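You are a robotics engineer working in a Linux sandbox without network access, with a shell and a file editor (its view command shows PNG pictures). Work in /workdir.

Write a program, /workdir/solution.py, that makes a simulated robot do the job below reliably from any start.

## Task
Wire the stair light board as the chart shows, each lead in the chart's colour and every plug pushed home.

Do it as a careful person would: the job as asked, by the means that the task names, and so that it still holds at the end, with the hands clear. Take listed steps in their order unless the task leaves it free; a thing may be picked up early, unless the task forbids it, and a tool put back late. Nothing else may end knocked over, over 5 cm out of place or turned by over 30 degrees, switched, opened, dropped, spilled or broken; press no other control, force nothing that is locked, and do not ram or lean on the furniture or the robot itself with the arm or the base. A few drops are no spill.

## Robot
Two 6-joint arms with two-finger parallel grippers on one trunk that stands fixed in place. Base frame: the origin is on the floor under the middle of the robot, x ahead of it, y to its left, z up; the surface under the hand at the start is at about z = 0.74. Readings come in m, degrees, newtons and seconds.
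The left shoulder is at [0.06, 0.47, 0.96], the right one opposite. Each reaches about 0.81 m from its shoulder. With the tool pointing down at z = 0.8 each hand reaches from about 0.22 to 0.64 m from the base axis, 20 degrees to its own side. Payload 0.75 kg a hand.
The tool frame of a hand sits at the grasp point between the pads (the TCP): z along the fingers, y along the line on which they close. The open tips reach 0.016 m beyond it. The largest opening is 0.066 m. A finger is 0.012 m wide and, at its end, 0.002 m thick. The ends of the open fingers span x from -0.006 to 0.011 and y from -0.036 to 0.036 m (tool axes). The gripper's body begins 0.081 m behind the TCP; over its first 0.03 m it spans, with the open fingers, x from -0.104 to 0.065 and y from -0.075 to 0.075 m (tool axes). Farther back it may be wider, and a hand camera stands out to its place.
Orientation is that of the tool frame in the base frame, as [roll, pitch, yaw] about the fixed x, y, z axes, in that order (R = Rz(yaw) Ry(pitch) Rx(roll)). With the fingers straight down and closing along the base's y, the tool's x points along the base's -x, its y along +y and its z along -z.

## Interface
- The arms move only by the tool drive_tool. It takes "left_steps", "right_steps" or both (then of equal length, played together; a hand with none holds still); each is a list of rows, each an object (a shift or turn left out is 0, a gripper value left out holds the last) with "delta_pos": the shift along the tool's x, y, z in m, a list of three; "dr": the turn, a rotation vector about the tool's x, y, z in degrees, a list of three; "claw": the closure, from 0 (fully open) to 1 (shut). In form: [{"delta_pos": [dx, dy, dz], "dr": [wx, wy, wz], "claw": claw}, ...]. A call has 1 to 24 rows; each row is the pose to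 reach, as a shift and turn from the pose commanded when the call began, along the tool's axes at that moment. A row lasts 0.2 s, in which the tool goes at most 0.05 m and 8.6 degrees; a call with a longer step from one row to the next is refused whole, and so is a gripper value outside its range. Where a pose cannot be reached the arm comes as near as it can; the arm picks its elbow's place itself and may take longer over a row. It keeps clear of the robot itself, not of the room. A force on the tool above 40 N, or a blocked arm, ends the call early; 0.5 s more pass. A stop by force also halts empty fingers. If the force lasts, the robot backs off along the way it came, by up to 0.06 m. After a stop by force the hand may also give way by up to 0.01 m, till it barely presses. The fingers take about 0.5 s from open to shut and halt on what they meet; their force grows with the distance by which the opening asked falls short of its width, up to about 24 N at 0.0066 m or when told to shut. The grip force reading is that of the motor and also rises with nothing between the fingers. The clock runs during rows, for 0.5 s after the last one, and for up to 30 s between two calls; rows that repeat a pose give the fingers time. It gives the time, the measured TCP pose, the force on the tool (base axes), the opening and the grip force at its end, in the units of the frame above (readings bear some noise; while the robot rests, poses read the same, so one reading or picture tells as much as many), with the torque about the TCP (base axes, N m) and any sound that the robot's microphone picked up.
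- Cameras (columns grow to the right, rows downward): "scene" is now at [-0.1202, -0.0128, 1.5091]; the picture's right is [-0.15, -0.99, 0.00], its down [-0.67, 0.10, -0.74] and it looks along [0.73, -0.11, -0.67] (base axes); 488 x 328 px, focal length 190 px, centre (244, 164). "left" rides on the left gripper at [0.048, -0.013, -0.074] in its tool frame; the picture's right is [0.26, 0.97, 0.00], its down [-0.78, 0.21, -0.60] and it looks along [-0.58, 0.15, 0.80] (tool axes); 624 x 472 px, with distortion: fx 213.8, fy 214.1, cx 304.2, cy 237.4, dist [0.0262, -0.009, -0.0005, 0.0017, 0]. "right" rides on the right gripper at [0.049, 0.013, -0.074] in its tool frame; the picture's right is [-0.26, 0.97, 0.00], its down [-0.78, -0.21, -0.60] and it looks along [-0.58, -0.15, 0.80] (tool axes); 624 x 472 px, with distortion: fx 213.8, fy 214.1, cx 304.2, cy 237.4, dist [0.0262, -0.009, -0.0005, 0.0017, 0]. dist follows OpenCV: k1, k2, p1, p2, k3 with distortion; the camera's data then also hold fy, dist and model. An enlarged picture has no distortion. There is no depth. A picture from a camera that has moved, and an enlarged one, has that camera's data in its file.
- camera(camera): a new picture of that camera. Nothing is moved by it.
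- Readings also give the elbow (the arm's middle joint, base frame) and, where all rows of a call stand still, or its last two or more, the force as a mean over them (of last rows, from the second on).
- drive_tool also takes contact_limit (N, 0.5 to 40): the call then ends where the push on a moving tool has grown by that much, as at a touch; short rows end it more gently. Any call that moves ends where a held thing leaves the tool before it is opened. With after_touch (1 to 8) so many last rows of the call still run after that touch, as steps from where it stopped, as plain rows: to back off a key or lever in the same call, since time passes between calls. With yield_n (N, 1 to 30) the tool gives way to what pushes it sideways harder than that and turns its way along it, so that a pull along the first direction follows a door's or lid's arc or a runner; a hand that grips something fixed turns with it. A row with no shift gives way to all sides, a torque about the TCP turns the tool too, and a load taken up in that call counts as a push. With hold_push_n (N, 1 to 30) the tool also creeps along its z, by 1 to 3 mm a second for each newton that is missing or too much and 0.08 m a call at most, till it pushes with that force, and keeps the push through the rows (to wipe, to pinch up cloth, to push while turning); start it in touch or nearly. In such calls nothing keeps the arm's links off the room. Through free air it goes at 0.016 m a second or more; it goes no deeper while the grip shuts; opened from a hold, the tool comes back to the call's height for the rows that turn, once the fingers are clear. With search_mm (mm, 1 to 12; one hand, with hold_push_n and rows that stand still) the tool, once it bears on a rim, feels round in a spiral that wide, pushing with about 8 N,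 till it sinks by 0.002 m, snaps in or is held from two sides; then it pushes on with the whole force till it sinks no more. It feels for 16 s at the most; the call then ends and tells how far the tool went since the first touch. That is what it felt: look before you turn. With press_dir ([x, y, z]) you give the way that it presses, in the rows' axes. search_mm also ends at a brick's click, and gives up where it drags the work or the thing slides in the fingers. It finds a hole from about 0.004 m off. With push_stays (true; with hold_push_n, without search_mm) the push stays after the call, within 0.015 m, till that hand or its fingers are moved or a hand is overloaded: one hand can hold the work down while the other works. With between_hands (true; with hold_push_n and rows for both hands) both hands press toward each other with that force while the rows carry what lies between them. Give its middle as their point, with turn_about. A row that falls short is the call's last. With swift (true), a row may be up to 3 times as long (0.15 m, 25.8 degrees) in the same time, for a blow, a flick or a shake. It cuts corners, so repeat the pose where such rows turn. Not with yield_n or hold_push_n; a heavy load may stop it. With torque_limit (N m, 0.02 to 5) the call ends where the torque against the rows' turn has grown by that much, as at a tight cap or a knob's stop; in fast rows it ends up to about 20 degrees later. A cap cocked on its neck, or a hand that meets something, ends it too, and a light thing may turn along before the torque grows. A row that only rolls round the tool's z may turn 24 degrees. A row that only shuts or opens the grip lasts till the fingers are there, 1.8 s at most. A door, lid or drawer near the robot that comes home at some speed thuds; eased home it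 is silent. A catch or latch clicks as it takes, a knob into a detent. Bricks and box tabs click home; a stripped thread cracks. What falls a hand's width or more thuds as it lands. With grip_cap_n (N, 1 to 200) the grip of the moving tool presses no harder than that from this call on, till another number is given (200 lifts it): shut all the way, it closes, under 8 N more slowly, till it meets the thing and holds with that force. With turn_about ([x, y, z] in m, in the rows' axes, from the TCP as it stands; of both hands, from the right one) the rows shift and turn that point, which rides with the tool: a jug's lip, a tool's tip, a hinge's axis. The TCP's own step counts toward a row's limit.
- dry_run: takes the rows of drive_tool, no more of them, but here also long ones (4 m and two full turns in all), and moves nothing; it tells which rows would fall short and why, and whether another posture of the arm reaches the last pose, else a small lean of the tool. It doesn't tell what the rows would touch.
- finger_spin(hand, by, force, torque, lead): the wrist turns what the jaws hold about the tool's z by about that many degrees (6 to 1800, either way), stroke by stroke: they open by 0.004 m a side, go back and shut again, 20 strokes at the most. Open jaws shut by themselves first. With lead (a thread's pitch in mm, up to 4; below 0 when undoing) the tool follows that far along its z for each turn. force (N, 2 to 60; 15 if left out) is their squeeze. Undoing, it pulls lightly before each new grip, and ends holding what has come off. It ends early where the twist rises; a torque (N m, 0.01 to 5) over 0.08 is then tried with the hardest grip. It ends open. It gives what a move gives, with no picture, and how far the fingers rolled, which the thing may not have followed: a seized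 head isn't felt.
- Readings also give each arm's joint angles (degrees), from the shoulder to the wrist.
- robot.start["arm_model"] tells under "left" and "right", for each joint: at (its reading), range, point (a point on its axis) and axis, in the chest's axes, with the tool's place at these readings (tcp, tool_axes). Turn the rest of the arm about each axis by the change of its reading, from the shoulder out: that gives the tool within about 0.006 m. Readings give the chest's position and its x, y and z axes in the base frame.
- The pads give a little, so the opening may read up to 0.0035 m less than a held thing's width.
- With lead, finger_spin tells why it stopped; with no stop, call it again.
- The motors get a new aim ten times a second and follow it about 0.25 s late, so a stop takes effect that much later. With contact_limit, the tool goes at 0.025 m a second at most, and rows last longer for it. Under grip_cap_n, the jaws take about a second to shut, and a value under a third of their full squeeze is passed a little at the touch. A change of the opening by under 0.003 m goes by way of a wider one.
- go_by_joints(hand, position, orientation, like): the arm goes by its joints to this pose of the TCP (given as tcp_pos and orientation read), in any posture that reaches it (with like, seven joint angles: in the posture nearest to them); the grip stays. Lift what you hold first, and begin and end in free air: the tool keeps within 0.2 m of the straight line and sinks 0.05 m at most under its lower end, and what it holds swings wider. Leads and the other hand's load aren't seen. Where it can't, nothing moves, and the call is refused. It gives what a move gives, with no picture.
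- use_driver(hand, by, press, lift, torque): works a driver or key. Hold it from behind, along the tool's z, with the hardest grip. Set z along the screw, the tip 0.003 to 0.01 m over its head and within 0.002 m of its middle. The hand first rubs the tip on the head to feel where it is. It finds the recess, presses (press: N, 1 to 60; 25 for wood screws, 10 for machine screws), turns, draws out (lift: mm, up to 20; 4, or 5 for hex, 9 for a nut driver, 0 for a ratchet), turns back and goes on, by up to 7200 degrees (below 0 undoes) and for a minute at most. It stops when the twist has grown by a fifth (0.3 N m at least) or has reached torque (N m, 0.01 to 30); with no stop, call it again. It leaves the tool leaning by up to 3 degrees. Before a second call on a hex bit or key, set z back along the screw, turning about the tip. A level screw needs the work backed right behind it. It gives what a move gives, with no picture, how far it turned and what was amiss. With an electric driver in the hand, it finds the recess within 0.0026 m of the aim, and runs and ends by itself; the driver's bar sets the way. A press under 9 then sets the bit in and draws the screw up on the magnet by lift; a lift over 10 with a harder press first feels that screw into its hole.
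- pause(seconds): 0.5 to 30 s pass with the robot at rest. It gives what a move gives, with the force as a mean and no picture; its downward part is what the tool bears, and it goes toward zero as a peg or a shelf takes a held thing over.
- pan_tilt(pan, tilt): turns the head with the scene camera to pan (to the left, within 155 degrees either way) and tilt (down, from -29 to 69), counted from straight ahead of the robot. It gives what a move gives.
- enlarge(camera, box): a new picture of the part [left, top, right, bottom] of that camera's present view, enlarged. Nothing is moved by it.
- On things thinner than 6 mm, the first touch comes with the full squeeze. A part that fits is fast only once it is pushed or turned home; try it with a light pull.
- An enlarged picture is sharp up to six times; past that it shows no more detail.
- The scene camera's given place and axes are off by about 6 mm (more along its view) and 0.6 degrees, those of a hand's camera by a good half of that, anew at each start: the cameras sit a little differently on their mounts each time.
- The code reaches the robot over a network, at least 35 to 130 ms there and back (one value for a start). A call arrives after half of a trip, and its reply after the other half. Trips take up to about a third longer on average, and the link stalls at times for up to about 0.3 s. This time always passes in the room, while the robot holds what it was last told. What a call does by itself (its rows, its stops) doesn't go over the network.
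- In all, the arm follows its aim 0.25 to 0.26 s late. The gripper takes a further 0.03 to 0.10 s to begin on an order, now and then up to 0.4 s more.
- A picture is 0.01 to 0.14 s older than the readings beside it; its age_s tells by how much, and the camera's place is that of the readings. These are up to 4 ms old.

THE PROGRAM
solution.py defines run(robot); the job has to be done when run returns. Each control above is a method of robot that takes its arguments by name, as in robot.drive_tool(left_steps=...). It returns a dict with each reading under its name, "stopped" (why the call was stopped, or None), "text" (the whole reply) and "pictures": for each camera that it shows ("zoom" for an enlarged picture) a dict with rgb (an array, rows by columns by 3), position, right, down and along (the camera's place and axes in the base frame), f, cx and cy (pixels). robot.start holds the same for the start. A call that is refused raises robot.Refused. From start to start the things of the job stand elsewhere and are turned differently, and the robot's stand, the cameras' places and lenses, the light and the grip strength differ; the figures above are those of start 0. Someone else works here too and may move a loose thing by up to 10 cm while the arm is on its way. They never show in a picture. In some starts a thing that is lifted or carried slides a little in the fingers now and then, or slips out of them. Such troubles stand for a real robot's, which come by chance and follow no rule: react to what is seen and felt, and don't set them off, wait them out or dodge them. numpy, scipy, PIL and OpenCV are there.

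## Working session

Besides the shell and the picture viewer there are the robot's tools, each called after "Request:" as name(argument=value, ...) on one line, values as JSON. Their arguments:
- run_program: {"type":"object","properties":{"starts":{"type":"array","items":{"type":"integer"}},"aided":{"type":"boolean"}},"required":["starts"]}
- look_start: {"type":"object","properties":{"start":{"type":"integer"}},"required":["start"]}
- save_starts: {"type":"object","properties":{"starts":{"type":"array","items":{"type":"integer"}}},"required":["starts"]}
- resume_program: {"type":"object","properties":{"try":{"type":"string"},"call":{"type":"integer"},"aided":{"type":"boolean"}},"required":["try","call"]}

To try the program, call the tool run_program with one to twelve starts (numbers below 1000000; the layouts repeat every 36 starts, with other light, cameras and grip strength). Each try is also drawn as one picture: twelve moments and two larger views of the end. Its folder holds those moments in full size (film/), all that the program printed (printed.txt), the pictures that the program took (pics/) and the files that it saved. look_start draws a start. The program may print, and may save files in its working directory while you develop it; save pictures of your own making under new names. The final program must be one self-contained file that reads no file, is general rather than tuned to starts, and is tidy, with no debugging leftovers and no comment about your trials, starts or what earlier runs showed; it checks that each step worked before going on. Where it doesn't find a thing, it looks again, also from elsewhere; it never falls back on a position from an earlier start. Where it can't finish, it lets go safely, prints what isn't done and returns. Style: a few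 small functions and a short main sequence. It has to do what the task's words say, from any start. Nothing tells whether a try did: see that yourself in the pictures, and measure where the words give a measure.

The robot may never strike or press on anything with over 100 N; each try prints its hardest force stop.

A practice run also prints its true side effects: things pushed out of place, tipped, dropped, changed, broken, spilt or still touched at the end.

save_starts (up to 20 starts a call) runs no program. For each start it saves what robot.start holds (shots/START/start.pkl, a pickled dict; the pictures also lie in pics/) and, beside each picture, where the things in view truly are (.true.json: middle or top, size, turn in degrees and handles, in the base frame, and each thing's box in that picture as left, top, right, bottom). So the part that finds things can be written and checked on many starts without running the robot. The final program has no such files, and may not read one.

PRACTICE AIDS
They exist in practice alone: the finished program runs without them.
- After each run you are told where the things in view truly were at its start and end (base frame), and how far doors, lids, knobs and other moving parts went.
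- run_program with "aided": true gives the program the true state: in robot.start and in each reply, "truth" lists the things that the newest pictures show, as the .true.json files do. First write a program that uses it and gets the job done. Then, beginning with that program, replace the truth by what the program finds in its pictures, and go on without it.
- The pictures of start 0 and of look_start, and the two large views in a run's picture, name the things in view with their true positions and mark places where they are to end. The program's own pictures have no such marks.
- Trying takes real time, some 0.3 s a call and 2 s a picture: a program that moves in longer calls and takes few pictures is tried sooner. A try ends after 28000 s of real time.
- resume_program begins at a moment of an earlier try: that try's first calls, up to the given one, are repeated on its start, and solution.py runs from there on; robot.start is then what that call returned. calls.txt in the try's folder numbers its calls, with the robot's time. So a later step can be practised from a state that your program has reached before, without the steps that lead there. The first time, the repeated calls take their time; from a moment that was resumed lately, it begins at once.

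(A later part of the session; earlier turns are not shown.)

```bash
cd /workdir && ls && wc -l src/*.py && cat src/a_head.py src/b_vision.py
```

```text
brief.sh
build.py
cal_res.pkl
dev.py
e1.py
e2.py
ed1.py
ed2.py
ed3.py
ed4.py
ed5.py
ed6.py
ed7.py
heldset.py
mont.py
odd.sh
old
pics
runs
seg.py
shots
show.py
solution.py
src
start0
sub.py
t1.py
t10.py
t11.py
t12.py
t13.py
t14.py
t15.py
t16.py
t17.py
t18.py
t19.py
t2.py
t20.py
t21.py
t22.py
t22b.py
t23.py
t24.py
t25.py
t26.py
t27.py
t28.py
t3.py
t30.py
t31.py
t32.py
t33.py
t34.py
t35.py
t36.py
t37.py
t38.py
t39.py
t4.py
t40.py
t41.py
t42.py
t43.py
t44.py
t45.py
t46.py
t5.py
t6.py
t7.py
t8.py
t9.py
tools_sheet.py
v
wall.py
  166 src/a_head.py
  260 src/b_vision.py
  247 src/c_arm.py
  258 src/d_scene.py
  235 src/e_plan.py
  342 src/f_work.py
  153 src/g_main.py
   17 src/x_drag.py
    1 src/x_lim.py
    7 src/x_swing.py
   72 src/z_dev.py
 1758 total
"""Wire the stair light board as its chart shows.

The hands and cameras are first calibrated on the board's sockets. Then each plug is picked up,
tipped in the fingers until it can stand upright under a slanting hand, lined up with its socket
by the hand's camera and pushed home.
"""
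import copy
import itertools
from contextlib import suppress
from typing import NamedTuple

import cv2
import numpy as np
from scipy import ndimage
from scipy.optimize import least_squares
from scipy.spatial.transform import Rotation

UP = np.array([0.0, 0.0, 1.0])
HANDS, COLOURS = ('left', 'right'), ('red', 'yellow', 'blue')
TABLE_Z, BOARD_Z = 0.74, 0.776

# The board in its own frame: x to its right, y to its back, z up from the middle of its face.
BOARD_HALF = np.array([0.18, 0.12])
DISC_RADIUS = 0.0086
SOCKETS = {name: np.array([u, v, 0]) / 1000 for name, (u, v) in {
    'downstairs 1': (-58, 92), 'upstairs 1': (58, 92),
    'downstairs 2': (-58, 44), 'upstairs 2': (58, 44),
    'downstairs COM': (-130, 22), 'upstairs COM': (130, 22),
    'fuse OUT': (-150, -45), 'lamp L': (150, -45),
    'fuse IN': (-95, -88), 'lamp N': (95, -88),
    'supply L': (-22, -88), 'supply N': (22, -88)}.items()}
SOCKET_POINTS = np.array(list(SOCKETS.values()))

# A plug: a round body with the pin at its front and the cable at its back.
RADIUS, BODY, PIN = 0.006, 0.030, 0.014
BODY_PROFILE = ((0.015, 0.0049), (0.014, 0.006), (-0.0141, 0.006), (-0.015, 0.0051))


class Trouble(Exception):
    """A step did not work."""


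# ---------------------------------------------------------------- geometry

def unit(v):
    return v / np.linalg.norm(v, axis=-1, keepdims=True)


def turn(vector):
    return Rotation.from_rotvec(vector).as_matrix()


def turn_of(matrix):
    return Rotation.from_matrix(matrix).as_rotvec()


def about(axis, angle):
    c, s = np.cos(angle), np.sin(angle)
    i, j = (axis + 1) % 3, (axis + 2) % 3
    matrix = np.eye(3)
    matrix[i, i], matrix[i, j], matrix[j, i], matrix[j, j] = c, -s, s, c
    return matrix


def frame(position, axes):
    pose = np.eye(4)
    pose[:3, :3], pose[:3, 3] = axes, position
    return pose


def nudge(six):
    return frame(six[:3], turn(six[3:]))


def apply(pose, points):
    return points @ pose[:3, :3].T + pose[:3, 3]


def shifted(pose, shift):
    return frame(pose[:3, 3] + shift, pose[:3, :3])


def level(azimuth):
    return np.array([np.cos(azimuth), np.sin(azimuth), 0.0])


def azimuth_of(vector):
    return np.arctan2(vector[1], vector[0])


def wrapped(angle):
    return (angle + np.pi) % (2 * np.pi) - np.pi


def angle_between(a, b):
    return np.arccos(np.clip(unit(a) @ unit(b), -1, 1))


def square_to(direction):
    """Two unit vectors at right angles to the direction and to each other."""
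    first = unit(np.cross(direction, np.eye(3)[np.argmin(np.abs(direction))]))
    return np.array([first, np.cross(direction, first)])


inv = np.linalg.inv
norm = np.linalg.norm


# ---------------------------------------------------------------- kinematics

SHOULDER = np.array([0.06, -0.47, 0.96])
UPPER_ARM, UPPER_BEND, FOREARM, HAND_LENGTH = 0.30594, np.radians(11.31), 0.3, 0.1998
JOINT_LOW = np.radians([-170, -100, 20, -170, -100, -174])
JOINT_HIGH = np.radians([170, 68, 170, 170, 122, 174])
TOOL_AXES = about(1, np.pi / 2)
MIRROR = {'right': np.diag([1.0, 1, 1, 1]), 'left': np.diag([1.0, -1, 1, 1])}


def forward(hand, q):
    """The tool's pose at these joint angles."""
    fore = about(2, q[0]) @ about(1, q[1] + q[2] - np.pi / 2)
    elbow = SHOULDER + UPPER_ARM * about(2, q[0]) @ about(1, q[1] + UPPER_BEND)[:, 2]
    axes = fore @ about(0, q[3]) @ about(1, q[4]) @ about(0, q[5]) @ TOOL_AXES
    pose = frame(elbow + FOREARM * fore[:, 0] + HAND_LENGTH * axes[:, 2], axes)
    return MIRROR[hand] @ pose @ MIRROR[hand]


def inverse(hand, pose):
    """The joint angles for this pose, the elbow up; beyond reach, those of the straight arm."""
    pose = MIRROR[hand] @ pose @ MIRROR[hand]
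    wrist = pose[:3, 3] - HAND_LENGTH * pose[:3, 2] - SHOULDER
    span = np.clip(norm(wrist), 0.05, UPPER_ARM + FOREARM - 1e-6)
    pan, dip = np.arctan2(wrist[1], wrist[0]), np.arctan2(norm(wrist[:2]), wrist[2])
    upper = dip - np.arccos((span ** 2 + UPPER_ARM ** 2 - FOREARM ** 2) / (2 * span * UPPER_ARM))
    fore = dip + np.arccos((span ** 2 + FOREARM ** 2 - UPPER_ARM ** 2) / (2 * span * FOREARM))
    w = (about(2, pan) @ about(1, fore - np.pi / 2)).T @ pose[:3, :3] @ TOOL_AXES.T
    roll = np.arctan2(np.copysign(1, -w[2, 0]) * w[1, 0], abs(w[2, 0]))
    w = about(0, -roll) @ w
    return np.array([pan, upper - UPPER_BEND, fore - upper + UPPER_BEND,
                     roll, np.arctan2(-w[2, 0], w[0, 0]), np.arctan2(-w[1, 2], w[1, 1])])


def leeway(q):
    """How far, in degrees, the joints are from their limits and from the straight elbow."""
    return np.degrees(min((q - JOINT_LOW).min(), (JOINT_HIGH - q).min()))


def gap_to(pose, axes, point, place, weight):
    """What is missing, in place and in turn, for a point of the tool to be at a place and the tool to have these axes."""
    return np.r_[place - apply(pose, point), weight * turn_of(axes @ pose[:3, :3].T)]


def joint_step(hand, q, now, axes, point, place):
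    """The small change of the joints that brings a point of the tool to a place and the tool to these axes."""
    here = forward(hand, q)
    nearby = [forward(hand, q + 1e-5 * change) for change in np.eye(6)]
    slopes = np.array([gap_to(here, pose[:3, :3], point, apply(pose, point), 0.08) for pose in nearby]) / 1e-5
    return np.linalg.solve(slopes @ slopes.T + 4e-5 * np.eye(6), slopes @ gap_to(now, axes, point, place, 0.08))


def joints_near(hand, seed, axes, point, place):
    """Joint angles near to the seed that put a point of the tool at a place, with about these axes."""
    def misfit(q):
        return np.r_[gap_to(forward(hand, q), axes, point, place, 0.03), 0.015 * (q[3] - seed[3])]

    return least_squares(misfit, np.clip(seed, JOINT_LOW + 0.01, JOINT_HIGH - 0.01), bounds=(JOINT_LOW, JOINT_HIGH)).x

# ---------------------------------------------------------------- pictures

class View:
    """A picture without distortion and the pose of the camera that took it."""

    def __init__(self, picture, pose):
        self.rgb, self.pose = picture['rgb'], pose
        self.f, self.centre = picture['f'], np.array([picture['cx'], picture['cy']]) - 0.5

    def project(self, points, pose=None):
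        local = apply(inv(self.pose if pose is None else pose), points)
        return self.f * local[..., :2] / np.maximum(local[..., 2:], 1e-4) + self.centre

    def ray(self, pixels):
        flat = (pixels - self.centre) / self.f
        return np.concatenate([flat, np.ones_like(flat[..., :1])], -1) @ self.pose[:3, :3].T

    def on_level(self, pixels, z):
        ray = self.ray(pixels)
        return self.pose[:3, 3] + ray * (z - self.pose[2, 3]) / ray[..., 2:]

    def pixel_size(self, point):
        return apply(inv(self.pose), point)[2] / self.f

    def shows(self, pixels):
        return np.all((pixels > 1) & (pixels < np.array(self.rgb.shape[1::-1]) - 2), axis=-1)

    def sample(self, pixels, image=None):
        pixels = np.clip(pixels, -9, 9999).astype(np.float32)
        return cv2.remap(self.rgb if image is None else image, pixels, None, cv2.INTER_LINEAR)

    def flatten(self, plane, half, step):
        """The picture laid onto the x-y plane of a frame, and the place of each pixel in it."""
        x, y = np.meshgrid(np.arange(-half[0], half[0], step), np.arange(-half[1], half[1], step))
        places = np.dstack([x, y, np.zeros_like(x)])
        return self.sample(self.project(apply(plane, places))), places


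def camera_pose(picture):
    axes = np.array([picture['right'], picture['down'], picture['along']]).T
    return frame(picture['position'], turn(turn_of(axes)))


def disc(diameter):
    size = max(1, int(diameter) | 1)
    return cv2.getStructuringElement(cv2.MORPH_ELLIPSE, (size, size))


def colour_mask(rgb, colour):
    r, g, b = np.moveaxis(rgb.astype(np.float32), -1, 0)
    if colour == 'red':
        mask = (r > 1.5 * np.maximum(g, b) + 15) & (g < 1.6 * b + 20)
    elif colour == 'yellow':
        mask = (np.minimum(r, g) > 1.55 * b + 15) & (g > 0.6 * r) & (r > 0.85 * g)
    else:
        mask = (b > 1.3 * g + 6) & (b > 1.6 * r + 25)
    return mask.astype(np.uint8)


def colour_strength(rgb, colour):
    weights = {'red': (1, -0.5, -0.5), 'yellow': (0.5, 0.5, -1), 'blue': (-1, 0, 1)}[colour]
    return rgb.astype(np.float32) @ np.array(weights, np.float32)


def tends_to(rgb, colour):
    """Where this one of the leads' colours is the nearest."""
    strengths = [colour_strength(rgb, other) / np.sqrt(2 if other == 'blue' else 1.5) for other in COLOURS]
    return np.argmax(strengths, axis=0) == COLOURS.index(colour)


def cable_mask(view, colour, near):
    """What has a lead's colour, thin lines that blend with their ground included, with a margin."""
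    width = 0.008 / view.pixel_size(near)
    ridges = cv2.morphologyEx(colour_strength(view.rgb, colour), cv2.MORPH_TOPHAT, disc(width)) > 30
    return cv2.dilate(colour_mask(view.rgb, colour) | (ridges & tends_to(view.rgb, colour)), disc(width))


def find_edges(view, image, pixels, normals, reach, inside=None):
    """Where the image falls off most steeply along each normal, and how steeply."""
    steps = np.arange(-reach - 2, reach + 2.01, 0.5)
    line = pixels[:, None] + steps[None, :, None] * normals[:, None]
    profile = view.sample(line, image)
    fall = cv2.GaussianBlur(profile[:, :-2] - profile[:, 2:], (5, 1), 1.0)
    score = fall * np.exp(-0.5 * (steps[1:-1] / (reach + 1)) ** 2)
    if inside is not None:
        score = score * (view.sample(line - 2.5 * normals[:, None], inside)[:, 1:-1] > 0.5)
    best = 1 + np.argmax(score[:, 1:-1], axis=1)
    rows = np.arange(len(best))
    a, b, c = fall[rows, best - 1], fall[rows, best], fall[rows, best + 1]
    offset = steps[best + 1] + 0.5 * np.clip(0.5 * (a - c) / np.minimum(a - 2 * b + c, -1e-3), -1, 1)
    found = pixels + offset[:, None] * normals
    return found, np.where(view.shows(found) & (score[rows, best] > 0), b, 0)


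# ---------------------------------------------------------------- finding the board

def dark_discs(view, plane, half, step=0.0007):
    """The middles, in the plane's frame, of dark round spots about the size of a socket."""
    flat, places = view.flatten(plane, half, step)
    grey = flat.max(axis=2)
    white = cv2.morphologyEx(grey, cv2.MORPH_CLOSE, np.ones((int(0.03 / step),) * 2))
    dark = ((grey < 0.6 * white) & (white > 70)).astype(np.uint8)
    dark = cv2.morphologyEx(dark, cv2.MORPH_OPEN, disc(0.003 / step))
    spots = []
    for outline in cv2.findContours(dark, cv2.RETR_EXTERNAL, cv2.CHAIN_APPROX_NONE)[0]:
        area = cv2.contourArea(outline)
        if 0.55 < area * step ** 2 / (np.pi * DISC_RADIUS ** 2) < 1.6:
            middle, (short, long), _ = cv2.fitEllipse(outline)
            if short > 0.68 * long and abs(area / (np.pi / 4 * short * long) - 1) < 0.035:
                spots.append(places[0, 0] + step * np.array([*middle, 0]))
    return np.array(spots).reshape(-1, 3)


def vivid(rgb):
    return (np.ptp(rgb, axis=-1) > 0.42 * rgb.max(axis=-1)).astype(np.uint8)


def coloured_dots(view, plane, half, step=0.0007):
    """The middles, in the plane's frame, of the dots with which the chart draws its plugs."""
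    flat, places = view.flatten(plane, half, step)
    depth = step * cv2.distanceTransform(vivid(flat), cv2.DIST_L2, 5)
    peaks = (depth > 0.0052) & (depth > cv2.dilate(depth, disc(0.016 / step)) - 0.001)
    count, labels, _, middles = cv2.connectedComponentsWithStats(peaks.astype(np.uint8))
    return np.array([places[0, 0] + step * np.array([*middles[n], 0]) for n in range(1, count)
                     if depth[labels == n].max() < 0.0105]).reshape(-1, 3)


def match_sockets(spots, yaws, farthest):
    """The turn and shift of the socket pattern that fits the spots best."""
    best, most = np.eye(4), 0
    for yaw in np.radians(yaws):
        pattern = SOCKET_POINTS @ about(2, yaw).T
        shifts = (spots[:, None] - pattern).reshape(-1, 3)
        gaps = norm(spots[None, :, None] - pattern[None, None] - shifts[:, None, None], axis=-1)
        scores = np.exp(-(gaps.min(axis=2) / 0.012) ** 2).sum(axis=1) - norm(shifts, axis=1)
        scores[norm(shifts, axis=1) > farthest] = 0
        if scores.size and scores.max() > most:
            best, most = frame(shifts[scores.argmax()], about(2, yaw)), scores.max()
    return best


def sight_sockets(view, plane, find_spots, farthest, yaws=(-5, 0, 5)):
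    """The pose of the socket pattern as this picture shows it, the sockets seen and their pixels; or None."""
    plane = plane @ match_sockets(find_spots(view, plane, BOARD_HALF + farthest), yaws, farthest)
    for gate in (0.018, 0.008, 0.003):
        spots = find_spots(view, plane, BOARD_HALF + 0.01, 0.0005)
        gaps = norm(spots[:, None] - SOCKET_POINTS, axis=-1)
        near = gaps.min(axis=1) < gate
        if near.sum() < 5:
            return None
        points = SOCKET_POINTS[gaps.argmin(axis=1)[near]]
        pixels = view.project(apply(plane, spots[near]))

        def misfit(six):
            return np.r_[(view.project(apply(plane @ nudge(six), points)) - pixels).ravel(), six[3:]]

        fit = least_squares(misfit, np.zeros(6), loss='soft_l1')
        plane = plane @ nudge(fit.x)
    return (plane, points, pixels) if np.abs(fit.fun).max() < 1.5 else None


# ---------------------------------------------------------------- finding plugs

class Plug(NamedTuple):
    """The middle of a plug's body and the way that its pin points."""
    middle: np.ndarray
    way: np.ndarray

    @property
    def tip(self):
        return self.middle + (BODY / 2 + PIN) * self.way

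    def moved(self, pose):
        return Plug(apply(pose, self.middle), pose[:3, :3] @ self.way)

    def changed(self, five):
        return Plug(self.middle + five[:3], unit(self.way + five[3:] @ square_to(self.way)))


def stands(plug):
    return plug.way[2] < -0.93


def silhouette(view, plug):
    """Points on the outline of a plug, from its middle, and their outward normals in the picture."""
    side = unit(np.cross(plug.way, view.pose[:3, 3] - plug.middle))
    angles = np.linspace(0, 2 * np.pi, 60, endpoint=False)
    ring = np.outer(np.cos(angles), side) + np.outer(np.sin(angles), np.cross(plug.way, side))
    corners = np.concatenate([along * plug.way + radius * ring for along, radius in BODY_PROFILE])
    hull = cv2.convexHull(view.project(plug.middle + corners).astype(np.float32), returnPoints=False)[:, 0]
    corners = corners[np.r_[hull, hull[0]]]
    sides = np.diff(view.project(plug.middle + corners), axis=0)
    lengths = norm(sides, axis=1) * np.where(np.abs(np.diff(corners @ plug.way)) > BODY / 2, 0.4, 1)
    stations = np.interp((np.arange(100) + 0.5) / 100 * lengths.sum(), np.r_[0, np.cumsum(lengths)],
                         np.arange(len(corners)))
    index = stations.astype(int)
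    points = corners[index] + (stations - index)[:, None] * np.diff(corners, axis=0)[index]
    bare = np.abs(points @ side) > np.where(points @ plug.way > 0, 0.0024, 0.0042)
    points, tangents = points[bare], sides[index[bare]]
    for sign in (-1, 1):
        sleeve = np.linspace(-0.0185 * plug.way + sign * 0.0035 * side, -0.0245 * plug.way + sign * 0.00265 * side, 8)
        points = np.r_[points, sleeve]
        tangents = np.r_[tangents, np.gradient(view.project(plug.middle + sleeve), axis=0)]
    normals = unit(tangents)[:, ::-1] * [1, -1]
    outward = view.project(plug.middle + points) - view.project(plug.middle)
    return points, normals * np.sign(np.sum(normals * outward, axis=1))[:, None]


def fit_outline(view, image, inside, outline, guess, prior, slack):
    """Fit a round thing's outline to where the image falls off; also gives the share of it that fits."""
    thing = guess
    for reach in slack * np.array([1, 0.7, 0.4, 0.2, 0.1, 0.05]) / view.pixel_size(guess.middle):
        points, normals = outline(thing)
        found, fall = find_edges(view, image, view.project(thing.middle + points), normals, max(1.5, reach), inside)

        def misfit(five):
            new = thing.changed(five)
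            moved = new.middle + points + np.cross(np.cross(thing.way, new.way), points)
            gaps = np.sum((view.project(moved) - found) * normals, axis=1)[fall > 3] / max(0.4, 0.2 * reach)
            return np.r_[np.sign(gaps) * np.sqrt(np.log1p(gaps ** 2)), prior(new), five * [30, 30, 30, 1, 1]]

        fit = least_squares(misfit, np.zeros(5), x_scale=[1e-3, 1e-3, 1e-3, 0.05, 0.05], max_nfev=12)
        thing = thing.changed(fit.x)
    return thing, np.sum(np.abs(fit.fun[:np.sum(fall > 3)]) < 1.4) / max(len(points), 30)


def fit_plug(view, colour, guess, prior, tool=None):
    """Fit a plug to the picture; with the tool's pose, allow for what the fingers hide and shade."""
    def outline(plug):
        points, normals = silhouette(view, plug)
        if tool is None:
            return points - 0.45 * view.pixel_size(plug.middle) * normals @ view.pose[:3, :2].T, normals
        local, eye = apply(inv(tool), plug.middle + points), apply(inv(tool), view.pose[:3, 3])
        x, y, z = np.linspace(local, (local + eye) / 2, 20).T
        hidden = np.any((np.abs(y) > 0.0056) & (z < 0.017) & (np.abs(x - 0.0025) < 0.0113 - 0.13 * z), axis=1)
        return points[~hidden], normals[~hidden]

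    if tool is None:
        image, inside = colour_strength(view.rgb, colour), colour_mask(view.rgb, colour)
    else:
        image = np.minimum(colour_strength(view.rgb, colour) * 180 / (view.rgb.max(axis=2) + np.float32(30)), 90)
        inside = image > 25
    return fit_outline(view, image, inside.astype(np.float32), outline, guess, prior, 0.004)


def fit_socket(view, guess, slack=0.005):
    """The middle of the socket's dark disc near the guess, and the share of its rim that was seen."""
    ring = DISC_RADIUS * np.array([level(angle) for angle in np.linspace(0, 2 * np.pi, 60, endpoint=False)])

    def outline(socket):
        pixels = view.project(socket.middle + ring)
        normals = unit(np.roll(pixels, 1, axis=0) - np.roll(pixels, -1, axis=0))[:, ::-1] * [1, -1]
        return ring, normals * np.sign(np.sum(normals * (pixels - pixels.mean(axis=0)), axis=1))[:, None]

    grey = view.rgb.max(axis=2).astype(np.float32)
    white = np.percentile(view.sample(view.project(guess + 2 * ring)[None], grey), 70)
    socket, share = fit_outline(view, -np.minimum(grey, white), (grey < 0.5 * white).astype(np.float32), outline,
                                Plug(guess, UP), lambda s: [(s.middle[2] - guess[2]) / 0.0005, *s.way[:2] * 500], slack)
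    return socket.middle, share
```

```bash
cd /workdir && cat src/c_arm.py src/d_scene.py
```

```text
# ---------------------------------------------------------------- the arms

class Rig:
    """The robot with its latest readings."""

    def __init__(self, robot):
        self.robot, self.readings = robot, dict(robot.start)
        self.lenses = dict(robot.start['pictures'])
        self.arms = {hand: Arm(self, hand) for hand in HANDS}
        self.scene_mount = np.eye(4)
        self.snapped = False

    def call(self, name, **arguments):
        try:
            reply = getattr(self.robot, name)(**arguments)
        except self.robot.Refused as refusal:
            raise Trouble(f'{name} was refused: {refusal}') from None
        self.readings.update(reply)
        self.snapped |= 'snap' in str(reply.get('heard'))
        return reply

    def enlarge(self, camera, pose, points, margin):
        """An enlarged picture round some points, for a camera that is about at this pose."""
        lens = self.lenses[camera]
        size = np.array(lens['rgb'].shape[1::-1])
        local = apply(inv(pose), np.atleast_2d(points))
        depth = np.maximum(local[:, 2:], 0.03)
        pixels = lens['f'] * local[:, :2] / depth + [lens['cx'], lens['cy']]
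        low, high = (pixels - lens['f'] * margin / depth).min(0), (pixels + lens['f'] * margin / depth).max(0)
        low, high = np.clip(low, 0, size), np.clip(high, 0, size)
        half = size / 2 * np.clip(((high - low) / size).max(), 1 / 6, 1)
        middle = np.clip((low + high) / 2, half, size - half)
        box = np.round(np.r_[middle - half, middle + half]).astype(int).tolist()
        return self.call('enlarge', camera=camera, box=box)['pictures']['zoom']

    def overview(self, points, margin):
        picture = self.enlarge('scene', camera_pose(self.lenses['scene']) @ self.scene_mount, points, margin)
        return View(picture, camera_pose(picture) @ self.scene_mount)


class Arm:
    """One arm. Poses are true ones: the readings put right by the joint offsets and the camera's seat."""

    # How far a joint gives for each newton metre.
    GIVE = np.radians([0.2, 0.27, 0.21, 0.1, 0.1, 0.1])

    def __init__(self, rig, hand):
        self.rig, self.hand = rig, hand
        self.offsets, self.mount = np.zeros(6), np.eye(4)
        self.camera = inv(self.read_pose()) @ camera_pose(rig.lenses[hand])
        self.command = self.read_joints()
        self.held, self.freshly_held = None, False

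    def reading(self, name):
        return self.rig.readings[f'{self.hand}_{name}']

    def read_pose(self):
        return frame(self.reading('tcp_pos'),
                     Rotation.from_euler('xyz', self.reading('orientation'), degrees=True).as_matrix())

    def read_joints(self):
        return np.radians(np.delete(self.reading('joint angles'), 2))

    def joints(self):
        return self.read_joints() + self.offsets

    def lag(self, q, rising):
        """How far the joints stay above their command, from weight and friction, as their angles rise or fall."""
        reach = norm((forward(self.hand, q)[:3, 3] - shoulder(self.hand))[:2])
        return np.radians(np.where(rising, [-0.12, 0.45, -0.08, 0, 0, 0], [0.12, 0.1 + 3.1 * reach, 0.48, 0, 0, 0]))

    def correction(self, q, offsets):
        return forward(self.hand, q + offsets) @ inv(forward(self.hand, q))

    def pose(self):
        return self.correction(self.read_joints(), self.offsets) @ self.read_pose()

    def look(self, points, margin):
        picture = self.rig.enlarge(self.hand, self.pose() @ self.camera @ self.mount, points, margin)
        return View(picture, self.correction(self.read_joints(), self.offsets) @ camera_pose(picture) @ self.mount)

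    def pose_in(self, view):
        return view.pose @ inv(self.camera @ self.mount)

    def move(self, name, command, **arguments):
        """Make a call that moves the arm to this command."""
        reply = self.rig.call(name, **arguments)
        self.command = command
        if reply['stopped'] or 'out of reach' in reply['text']:
            self.command = self.read_joints()
            raise Trouble(reply['stopped'] or f'the {self.hand} hand fell short of its aim')

    def swing(self, q):
        """Go through free air by the joints, the way being left to the robot."""
        aim = forward(self.hand, q - self.offsets)
        self.move('go_by_joints', q - self.offsets, hand=self.hand, position=aim[:3, 3].tolist(),
                  orientation=Rotation.from_matrix(aim[:3, :3]).as_euler('xyz', degrees=True).tolist(),
                  like=np.insert(np.degrees(q - self.offsets), 2, 0).tolist())

    def drive(self, commands, pace):
        """Pass through these joint commands, by at most `pace` metres a row."""
        rows = [self.command]
        for command in commands:
            change = command - rows[-1]
            poses = [forward(self.hand, rows[-1] + part * change) for part in np.linspace(0, 1, 9)]
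            steps = [inv(a) @ b for a, b in zip(poses, poses[1:])]
            count = 8 * max(max(norm(s[:3, 3]) / pace, norm(turn_of(s[:3, :3])) / 0.13) for s in steps)
            rows += list(np.linspace(rows[-1], command, int(count) + 2)[1:])
        for first in range(1, len(rows), 24):
            start = inv(forward(self.hand, self.command))
            steps = [start @ forward(self.hand, row) for row in rows[first:first + 24]]
            self.move('drive_tool', rows[first + len(steps) - 1], **{f'{self.hand}_steps': [
                {'delta_pos': s[:3, 3].tolist(), 'dr': np.degrees(turn_of(s[:3, :3])).tolist()} for s in steps]})

    def travel(self, path, pace=0.035):
        """Pass through these joint angles, the joints' lag allowed for."""
        changes = np.diff([self.joints(), *path], axis=0)
        self.drive([q - self.offsets - self.lag(q, change > 0) for q, change in zip(path, changes)], pace)

    def steer(self, axes, point, place, touching=False):
        """One correcting step for a point of the tool; in touch, the arm is left to rise by itself."""
        change = joint_step(self.hand, self.joints(), self.pose(), axes, point, place)
        slack = self.read_joints() - self.command - self.lag(self.joints(), change > 0)
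        taken_up = np.array([1, change[1] > 0 or not touching, 1, 0, 0, 0]) * (np.abs(change) > 0.0008)
        self.drive([self.command + change + slack * taken_up * (slack * change > 0)], 0.012)

    def bear(self, axes, point, place, force):
        """Step toward a place and bear straight down with this force there, or pull straight up."""
        q = self.joints()
        change = joint_step(self.hand, q, self.pose(), axes, point, place)
        heights = np.array([apply(forward(self.hand, q + 1e-5 * step), point)[2] for step in np.eye(6)])
        levers = (heights - apply(forward(self.hand, q), point)[2]) / 1e-5
        self.drive([self.read_joints() + change - self.lag(q, change > 0) - force * levers * self.GIVE], 0.025)

    def settle(self, axes, point, place, across, upward):
        """Steer till the point is within these distances of its place."""
        for _ in range(4):
            if norm((apply(self.pose(), point) - place) / [across, across, upward]) > 1:
                self.steer(axes, point, place)

    def relax(self):
        """Take back a push."""
        q = self.read_joints()
        self.drive([q - (self.lag(q, True) + self.lag(q, False)) / 2], 0.02)

    def grip(self, width, force=200):
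        self.rig.call('drive_tool', **{f'{self.hand}_steps': [{'claw': 1 - width / 0.066}]}, grip_cap_n=force)


def hand_pose(position, azimuth, lean):
    """The hand leaning so that its fingers point toward the azimuth, the camera on the underside.

    With a lean below zero they point the other way and the camera is on top.
    """
    return frame(position, about(2, azimuth) @ about(1, np.pi - lean))


def shoulder(hand):
    return apply(MIRROR[hand], SHOULDER)


def bearing(hand, point):
    return azimuth_of(point - shoulder(hand))


# Out of the way and out of the overview, with the hand's camera on the board.
PARKED = inverse('right', hand_pose([0.3, -0.43, 1.1], 1.1, 0.85))


# ---------------------------------------------------------------- calibration

def flat_on_table(plane, view, z):
    """The level pose at this height that looks, in the picture, like the given one."""
    origin, along = view.on_level(view.project(apply(plane, np.array([[0, 0, 0], [0.1, 0, 0]]))), z)
    return frame(origin, about(2, azimuth_of(along - origin)))


def find_board(rig):
    for tilt in (50, 42, 58):
        rig.call('pan_tilt', pan=0, tilt=tilt)
        rig.lenses['scene'] = rig.call('camera', camera='scene')['pictures']['scene']
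        middle = frame([0.45, 0, BOARD_Z], about(2, -np.pi / 2))
        view = rig.overview(middle[:3, 3], 0.24)
        sight = sight_sockets(view, middle, dark_discs, 0.3, range(-40, 41, 3))
        if sight and len(sight[1]) >= 9:
            return flat_on_table(sight[0], view, BOARD_Z)
    raise Trouble('the board was not found')


def survey_poses(arm, board):
    """Poses of many kinds from which the hand's camera sees the board's sockets."""
    middle = board[:3, 3]
    side = 1 if arm.hand == 'left' else -1
    for swing, lean, roll in ((0, 15, 0), (35, 35, 0), (-35, 30, -60), (0, 30, -150), (0, 10, -90),
                              (0, 10, 80), (10, 35, 140), (0, -10, 0)):
        pose = hand_pose([0, 0, 0], bearing(arm.hand, middle) + side * np.radians(swing), np.radians(lean))
        pose = pose @ nudge([0, 0, 0, 0, 0, side * np.radians(roll)])
        sight = pose[:3, :3] @ unit(np.array([-0.2, 0, 1]))
        eye = middle + sight * 0.19 / sight[2]
        for back in np.arange(0, 0.2, 0.02):
            pose[:3, 3] = eye - pose[:3, :3] @ arm.camera[:3, 3] - back * level(bearing(arm.hand, middle))
            q = inverse(arm.hand, pose)
            if leeway(q) > 3 and abs(q[4]) > 0.3 and pose[0, 3] < middle[0] + 0.06:
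                yield q
                break


def calibrate(rig, board):
    """Fit the joint offsets, the cameras' seats and the board's place to pictures of the sockets."""
    shots = []
    for arm in rig.arms.values():
        for q in (*survey_poses(arm, board), PARKED):
            with suppress(Trouble):
                arm.swing(q)
            view = arm.look(apply(board, SOCKET_POINTS), 0.03)
            sight = sight_sockets(view, board, dark_discs, 0.06)
            if sight:
                shots.append((arm, arm.read_joints(), view, *sight[1:]))
    view = rig.overview(apply(board, SOCKET_POINTS), 0.03)
    sight = sight_sockets(view, board, dark_discs, 0.03)
    if not sight or any(sum(shot[0] is arm for shot in shots) < 4 for arm in rig.arms.values()):
        raise Trouble('too few pictures showed the sockets')
    shots.append((None, None, view, *sight[1:]))
    per_arm = [0.035] * 6 + [0.004] * 3 + [0.006] * 3
    spread = np.array([0.03, 0.03, 0.001, 0.05] + [0.007] * 3 + [0.012] * 3 + per_arm * 2)

    def unpack(x):
        x = x * spread
        return (board @ nudge([*x[:3], 0, 0, x[3]]), nudge(x[4:10]),
                {hand: (part[:6], nudge(part[6:])) for hand, part in zip(HANDS, (x[10:22], x[22:]))})

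    def misfit(x):
        place, scene_mount, parts = unpack(x)
        rows = [0.5 * x]
        for arm, q, view, points, pixels in shots:
            pose = (arm.correction(q, parts[arm.hand][0]) @ view.pose @ parts[arm.hand][1] if arm
                    else view.pose @ scene_mount)
            rows.append((view.project(apply(place, points), pose) - pixels).ravel() * (1 if arm else 3))
        return np.concatenate(rows)

    fit = least_squares(misfit, np.zeros(len(spread)), loss='soft_l1')
    board, rig.scene_mount, parts = unpack(fit.x)
    for hand, arm in rig.arms.items():
        arm.offsets, arm.mount = parts[hand]
    note('calibrated', len(shots), np.std(fit.fun[len(spread):]), board[:3, 3], np.degrees(np.arctan2(board[1, 0], board[0, 0])), {h: (np.degrees(a.offsets).round(2), (1000 * a.mount[:3, 3]).round(1)) for h, a in rig.arms.items()})
    return board

# ---------------------------------------------------------------- the chart

EASY_REACH = 0.36
CHART_CORNERS = np.array([[-0.203, -0.137, 0], [0.203, -0.137, 0], [0.203, 0.157, 0], [-0.203, 0.157, 0]])


class Wire(NamedTuple):
    colour: str
    ends: tuple


def trace_wires(view, chart):
    """The coloured lines of the chart, each with the sockets that it joins."""
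    step = 0.0007
    flat, places = view.flatten(chart, BOARD_HALF, step)
    columns, rows = np.round((SOCKET_POINTS - places[0, 0])[:, :2] / step).astype(int).T
    wires = []
    for colour in COLOURS:
        drawn = cv2.morphologyEx(vivid(flat) * tends_to(flat, colour), cv2.MORPH_CLOSE, disc(0.006 / step))
        lines = cv2.connectedComponents(drawn)[1][rows, columns]
        wires += [Wire(colour, tuple(name for name, line in zip(SOCKETS, lines) if line == label))
                  for label in set(lines) - {0}]
    return wires


def urgency(board, wire):
    """Wires at the board's sides can wait; of the others, those that are hard to reach go in first."""
    middle = np.mean([SOCKETS[end] for end in wire.ends], axis=0)
    return abs(middle[0]) < 0.1, abs(apply(board, middle)[0] - EASY_REACH)


def read_chart(rig, board):
    """The wires to be laid, in their order, and the corners of the chart's sheet."""
    for behind, margin in itertools.product((0.3, 0.36, 0.24), (0.26, 0.36)):
        middle = np.array([board[0, 3] + behind, board[1, 3], 0.88])
        view = rig.overview(middle, margin)
        for yaw in np.radians([-90, -80, -100, -70, -110]):
            sight = sight_sockets(view, frame(middle, about(2, yaw) @ about(0, 1.12)), coloured_dots, 0.22)
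            wires = trace_wires(view, sight[0]) if sight else []
            if len(wires) == len(SOCKETS) // 2 and all(len(wire.ends) == 2 for wire in wires):
                eye = view.pose[:3, 3]
                rays = apply(sight[0], CHART_CORNERS) - eye
                wires.sort(key=lambda wire: urgency(board, wire), reverse=True)
                return wires, eye + rays * (TABLE_Z - eye[2]) / rays[:2, 2].mean()
    raise Trouble('the chart could not be read')


# ---------------------------------------------------------------- the table

# What stands on the board: middle, half size and height, with room to spare over the rockers.
SWITCHES = [((x, 0.071), (0.026, 0.023), 0.006) for x in (-0.13, 0.13)]
ROCKERS = [((x, 0.071), (0.009, 0.015), 0.018) for x in (-0.13, 0.13)]
FUSE, LAMP = ((-0.142, -0.09), (0.023, 0.011), 0.012), ((0.146, -0.088), (0.019, 0.019), 0.018)
STAND_EDGE, STAND_Z = 0.19, 0.835
CELL, MAP_CORNER, MAP_CELLS = 0.002, np.array([-0.1, -0.9]), np.array([600, 900])


def box_corners(middle, half, height):
    return np.array(list(itertools.product(*[(m - h, m + h) for m, h in zip(middle, half)], (0, height))))


def cells(points):
    return np.clip(np.round((points[..., :2] - MAP_CORNER) / CELL).astype(np.int32), 0, MAP_CELLS - 1)


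def height_map(solids):
    """The heights over the table of solids, each given by its points, a margin and its top."""
    heights = np.full(MAP_CELLS, TABLE_Z, np.float32)
    for points, margin, top in sorted(solids, key=lambda solid: solid[2]):
        hull = cv2.convexHull(np.ascontiguousarray(cells(np.array(points))[:, ::-1]))
        cv2.fillConvexPoly(heights, hull, float(top))
        cv2.polylines(heights, [hull], True, float(top), max(1, round(2 * margin / CELL)))
    return heights


def height_at(heights, points):
    return heights[tuple(np.moveaxis(cells(points), -1, 0))]


def cable_map(points):
    """The heights of cables, given by points on them, with their loops filled in."""
    heights = np.full(MAP_CELLS, TABLE_Z, np.float32)
    np.maximum.at(heights, tuple(cells(points).T), points[:, 2])
    return cv2.morphologyEx(cv2.dilate(heights, disc(0.01 / CELL)), cv2.MORPH_CLOSE, disc(0.04 / CELL))


class Obstacles(NamedTuple):
    """Height maps: of what the hand must not touch, of what it had better keep away from, and of the cables."""
    hard: np.ndarray
    soft: np.ndarray
    cables: np.ndarray


class Scene:
    """What is known of the table: the board, the chart, the plugs in their sockets and the loose ones."""

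    def __init__(self, board, wires, chart):
        self.board, self.face, self.wires, self.chart = board, None, wires, chart
        self.standing, self.home, self.loose = set(), set(), []
        self.cables = cable_map(np.zeros((0, 3)))
        self.strangers, self.trying, self.setbacks, self.layings = {}, (None, None), [], 0

    def without(self, plugs):
        """The scene as it will be when these loose plugs are gone."""
        scene = copy.copy(self)
        scene.loose = [(colour, plug) for colour, plug in self.loose if not any(plug is gone for gone in plugs)]
        return scene

    def socket(self, name):
        return apply(self.board, SOCKETS[name])

    def seated(self, name):
        return Plug(self.socket(name) + BODY / 2 * UP, -UP)

    def anchor(self, wire):
        """The end of a wire that is already plugged in, if there is one."""
        return next((end for end in wire.ends if end in self.home), None)

    def lying(self, colour):
        return [plug for its_colour, plug in self.loose if its_colour == colour]

    def floor(self, point):
        """The height of what a plug would lie on at this point."""
        local = apply(inv(self.board), point)[:2]
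        return max((self.board[2, 3] + height for middle, half, height in (((0, 0), BOARD_HALF, 0), *SWITCHES)
                    if np.all(np.abs(local - middle) < half)), default=TABLE_Z)

    def near_edge(self):
        """How near to the robot a plug may be laid: clear of the stand, and hardly before the board's front."""
        return max(STAND_EDGE + 0.07, self.board[0, 3] - BOARD_HALF[1] - 0.04)

    def obstacles(self, taken, also=()):
        """What is in the way of a hand that takes this plug; the sockets named besides count as filled."""
        face = self.board[2, 3]
        hard = [(apply(self.board, box_corners((0, 0), BOARD_HALF, 0)), 0.001, face),
                (box_corners((STAND_EDGE - 0.2, 0), (0.2, 1), 0), 0.005, STAND_Z)]
        hard += [(apply(self.board, box_corners(*part)), 0.001, face + part[2])
                 for part in (*SWITCHES, *ROCKERS, FUSE, LAMP)]
        hard += [(edge, 0.025, edge[0][2] + 0.06) for edge in np.linspace(self.chart[:2], self.chart[:1:-1], 8)]
        filled = {name for name in (*self.standing, *also) if norm(self.seated(name).middle - taken.middle) > 0.011}
        hard += [([self.socket(name)] * 2, RADIUS + 0.002, face + 0.045) for name in filled]
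        soft = [(points, margin + 0.01, top + 0.008 * (top > face)) for points, margin, top in hard]
        soft += [([self.socket(name)] * 2, 0.018, face + 0.085) for name in filled]
        for wire in self.wires:
            ends = [self.socket(end) for end in wire.ends if end in filled]
            if len(ends) == 1 and not stands(taken):
                soft += [([ends[0], ends[0] + part * (taken.middle - ends[0])], 0.008, face + height)
                         for part, height in ((0.35, 0.085), (0.5, 0.06), (0.65, 0.035))]
        others = [plug for _, plug in self.loose if norm(plug.middle - taken.middle) > 0.011]
        lying = [([plug.middle - 0.018 * plug.way, plug.middle + 0.012 * plug.way], RADIUS, plug.middle[2] + RADIUS)
                 for plug in others]
        return Obstacles(height_map(hard + lying), height_map(soft + lying), self.cables)

    def lookalikes(self):
        """Coloured things that are no loose plugs, each by the points round it."""
        return ([self.chart] + [apply(self.board, box_corners(*part)) for part in (FUSE, LAMP)]
                + [self.socket(name) + box_corners((0, 0), (0.007, 0.007), 0.034) for name in self.standing])


def loose_plugs(view, scene, colour):
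    """The plugs of a colour that lie in this picture: the thick parts of what has that colour."""
    mask = colour_mask(cv2.resize(view.rgb, None, fx=2, fy=2, interpolation=cv2.INTER_LINEAR), colour)
    for points in scene.lookalikes():
        if apply(inv(view.pose), points)[:, 2].min() > 0.02:
            cv2.fillConvexPoly(mask, cv2.convexHull(np.round(2 * view.project(points)).astype(np.int32)), 0)
    mask = cv2.morphologyEx(mask, cv2.MORPH_CLOSE, disc(3))
    pixels = np.argwhere(mask)[:, ::-1]
    sizes = apply(inv(view.pose), view.on_level(pixels / 2 - 0.25, (TABLE_Z + BOARD_Z) / 2))[:, 2] / view.f / 2
    thick = np.zeros_like(mask)
    thick[mask > 0] = cv2.distanceTransform(mask, cv2.DIST_L2, 5)[mask > 0] * sizes > 0.0042
    count, labels = cv2.connectedComponents(thick)
    plugs = []
    for label in range(1, count):
        pixels = np.argwhere(labels == label)[:, ::-1] / 2 - 0.25
        floor = scene.floor(view.on_level(pixels.mean(axis=0), scene.board[2, 3] + RADIUS))
        points = view.on_level(pixels, floor + RADIUS)
        middle = points.mean(axis=0)
        way = np.linalg.eigh((points - middle).T @ (points - middle))[1][:, 2]
        ends = view.project(middle + np.array([-1, 1])[:, None, None] * np.linspace(0.019, 0.03, 12)[:, None] * way)
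        if 0.012 < np.ptp(points @ way) < 0.04 and view.shows(ends).all():
            behind, before = view.sample(2 * ends + 0.5, mask).mean(axis=1)
            plugs.append(Plug(middle, way if behind >= before else -way))
    return plugs


def add_loose(view, scene):
    for colour in COLOURS:
        scene.loose += [(colour, plug) for plug in loose_plugs(view, scene, colour)
                        if all(norm(known.middle - plug.middle) > 0.011 for known in scene.lying(colour))]


def face_picture(view, board, margin=0.0, step=0.001):
    """The board's face, or what lies at its place, as if seen from straight above."""
    return cv2.GaussianBlur(view.flatten(board, BOARD_HALF + margin, step)[0].max(axis=2), (0, 0), 0.0015 / step)


def follow_board(view, scene):
    """The board's pose, from where the picture shows its face."""
    board = scene.board
    for margin, yaws in ((0.12, range(-24, 25, 3)), (0.008, np.arange(-2, 2.1, 0.25))):
        matches = []
        for yaw in np.radians(yaws):
            turned = board @ nudge([0, 0, 0, 0, 0, yaw])
            scores = cv2.matchTemplate(face_picture(view, turned, margin), scene.face, cv2.TM_CCOEFF_NORMED)
            _, score, _, (column, row) = cv2.minMaxLoc(scores)
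            matches.append((score, turned @ nudge([column / 1000 - margin, row / 1000 - margin, 0, 0, 0, 0])))
        score, board = max(matches, key=lambda match: match[0])
    moved = norm(apply(board, SOCKET_POINTS) - apply(scene.board, SOCKET_POINTS), axis=1).max()
    note('board', round(score, 2), mm(moved), 'MOVED' * bool(score > 0.4 and moved > 0.003))
    return board if score > 0.4 and moved > 0.003 else scene.board


def look_round(rig, scene):
    """The room over the board as the head and the two parked hands see it."""
    corners = apply(scene.board, box_corners((0, 0), (0.25, 0.19), 0.14))
    return [rig.overview(corners, 0), *(arm.look(corners, 0) for arm in rig.arms.values())]


def find_cables(views, board):
    """Map the cables that arch over the board: they rise from it where all the views have the same colour."""
    points = apply(board, np.stack(np.mgrid[-0.25:0.25:0.003, -0.19:0.19:0.003, 0.024:0.14:0.003], -1))
    pixels = [view.project(points).reshape(len(points), -1, 2) for view in views]
    found = []
    for colour in COLOURS:
        filled = np.all([view.sample(at, cable_mask(view, colour, board[:3, 3])) for view, at in zip(views, pixels)], 0)
        parts = ndimage.label(filled.reshape(points.shape[:3]), np.ones((3, 3, 3)))[0]
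        found.append(points[np.isin(parts, np.setdiff1d(parts[..., 0], 0))])
    return cable_map(np.concatenate(found))


def check_sockets(views, scene):
    """Note the sockets in which most of the views show a plug, and those over which they show the bare board."""
    for colour, ends in scene.wires:
        for end in ends:
            body = scene.socket(end) + np.outer(np.linspace(0.008, 0.028, 12), UP)
            seen = np.concatenate([view.sample(view.project(body)[None]) for view in views])
            if np.median(colour_mask(seen, colour).mean(axis=1)) > 0.8:
                scene.standing.add(end)
            elif np.median(((seen.max(axis=2) > 90) > vivid(seen)).mean(axis=1)) > 0.5:
                scene.standing.discard(end)
    scene.home &= scene.standing


def survey(rig, scene):
    """Look the table over: has the board moved, do the plugs still stand, and where do loose ones lie?"""
    views = [rig.overview(box_corners((0.5, y), (0.27, 0.27), 0) + TABLE_Z * UP, 0.01)
             for y in scene.board[1, 3] + np.array([0, 0.44, -0.44])]
    if scene.face is None:
        scene.face = face_picture(views[0], scene.board)
    scene.board = follow_board(views[0], scene)
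    around = look_round(rig, scene)
    check_sockets(around, scene)
    if all(len(scene.standing.intersection(wire.ends)) != 1 for wire in scene.wires):
        scene.cables = find_cables(around, scene.board)
    scene.loose = []
    for view in views:
        add_loose(view, scene)
```

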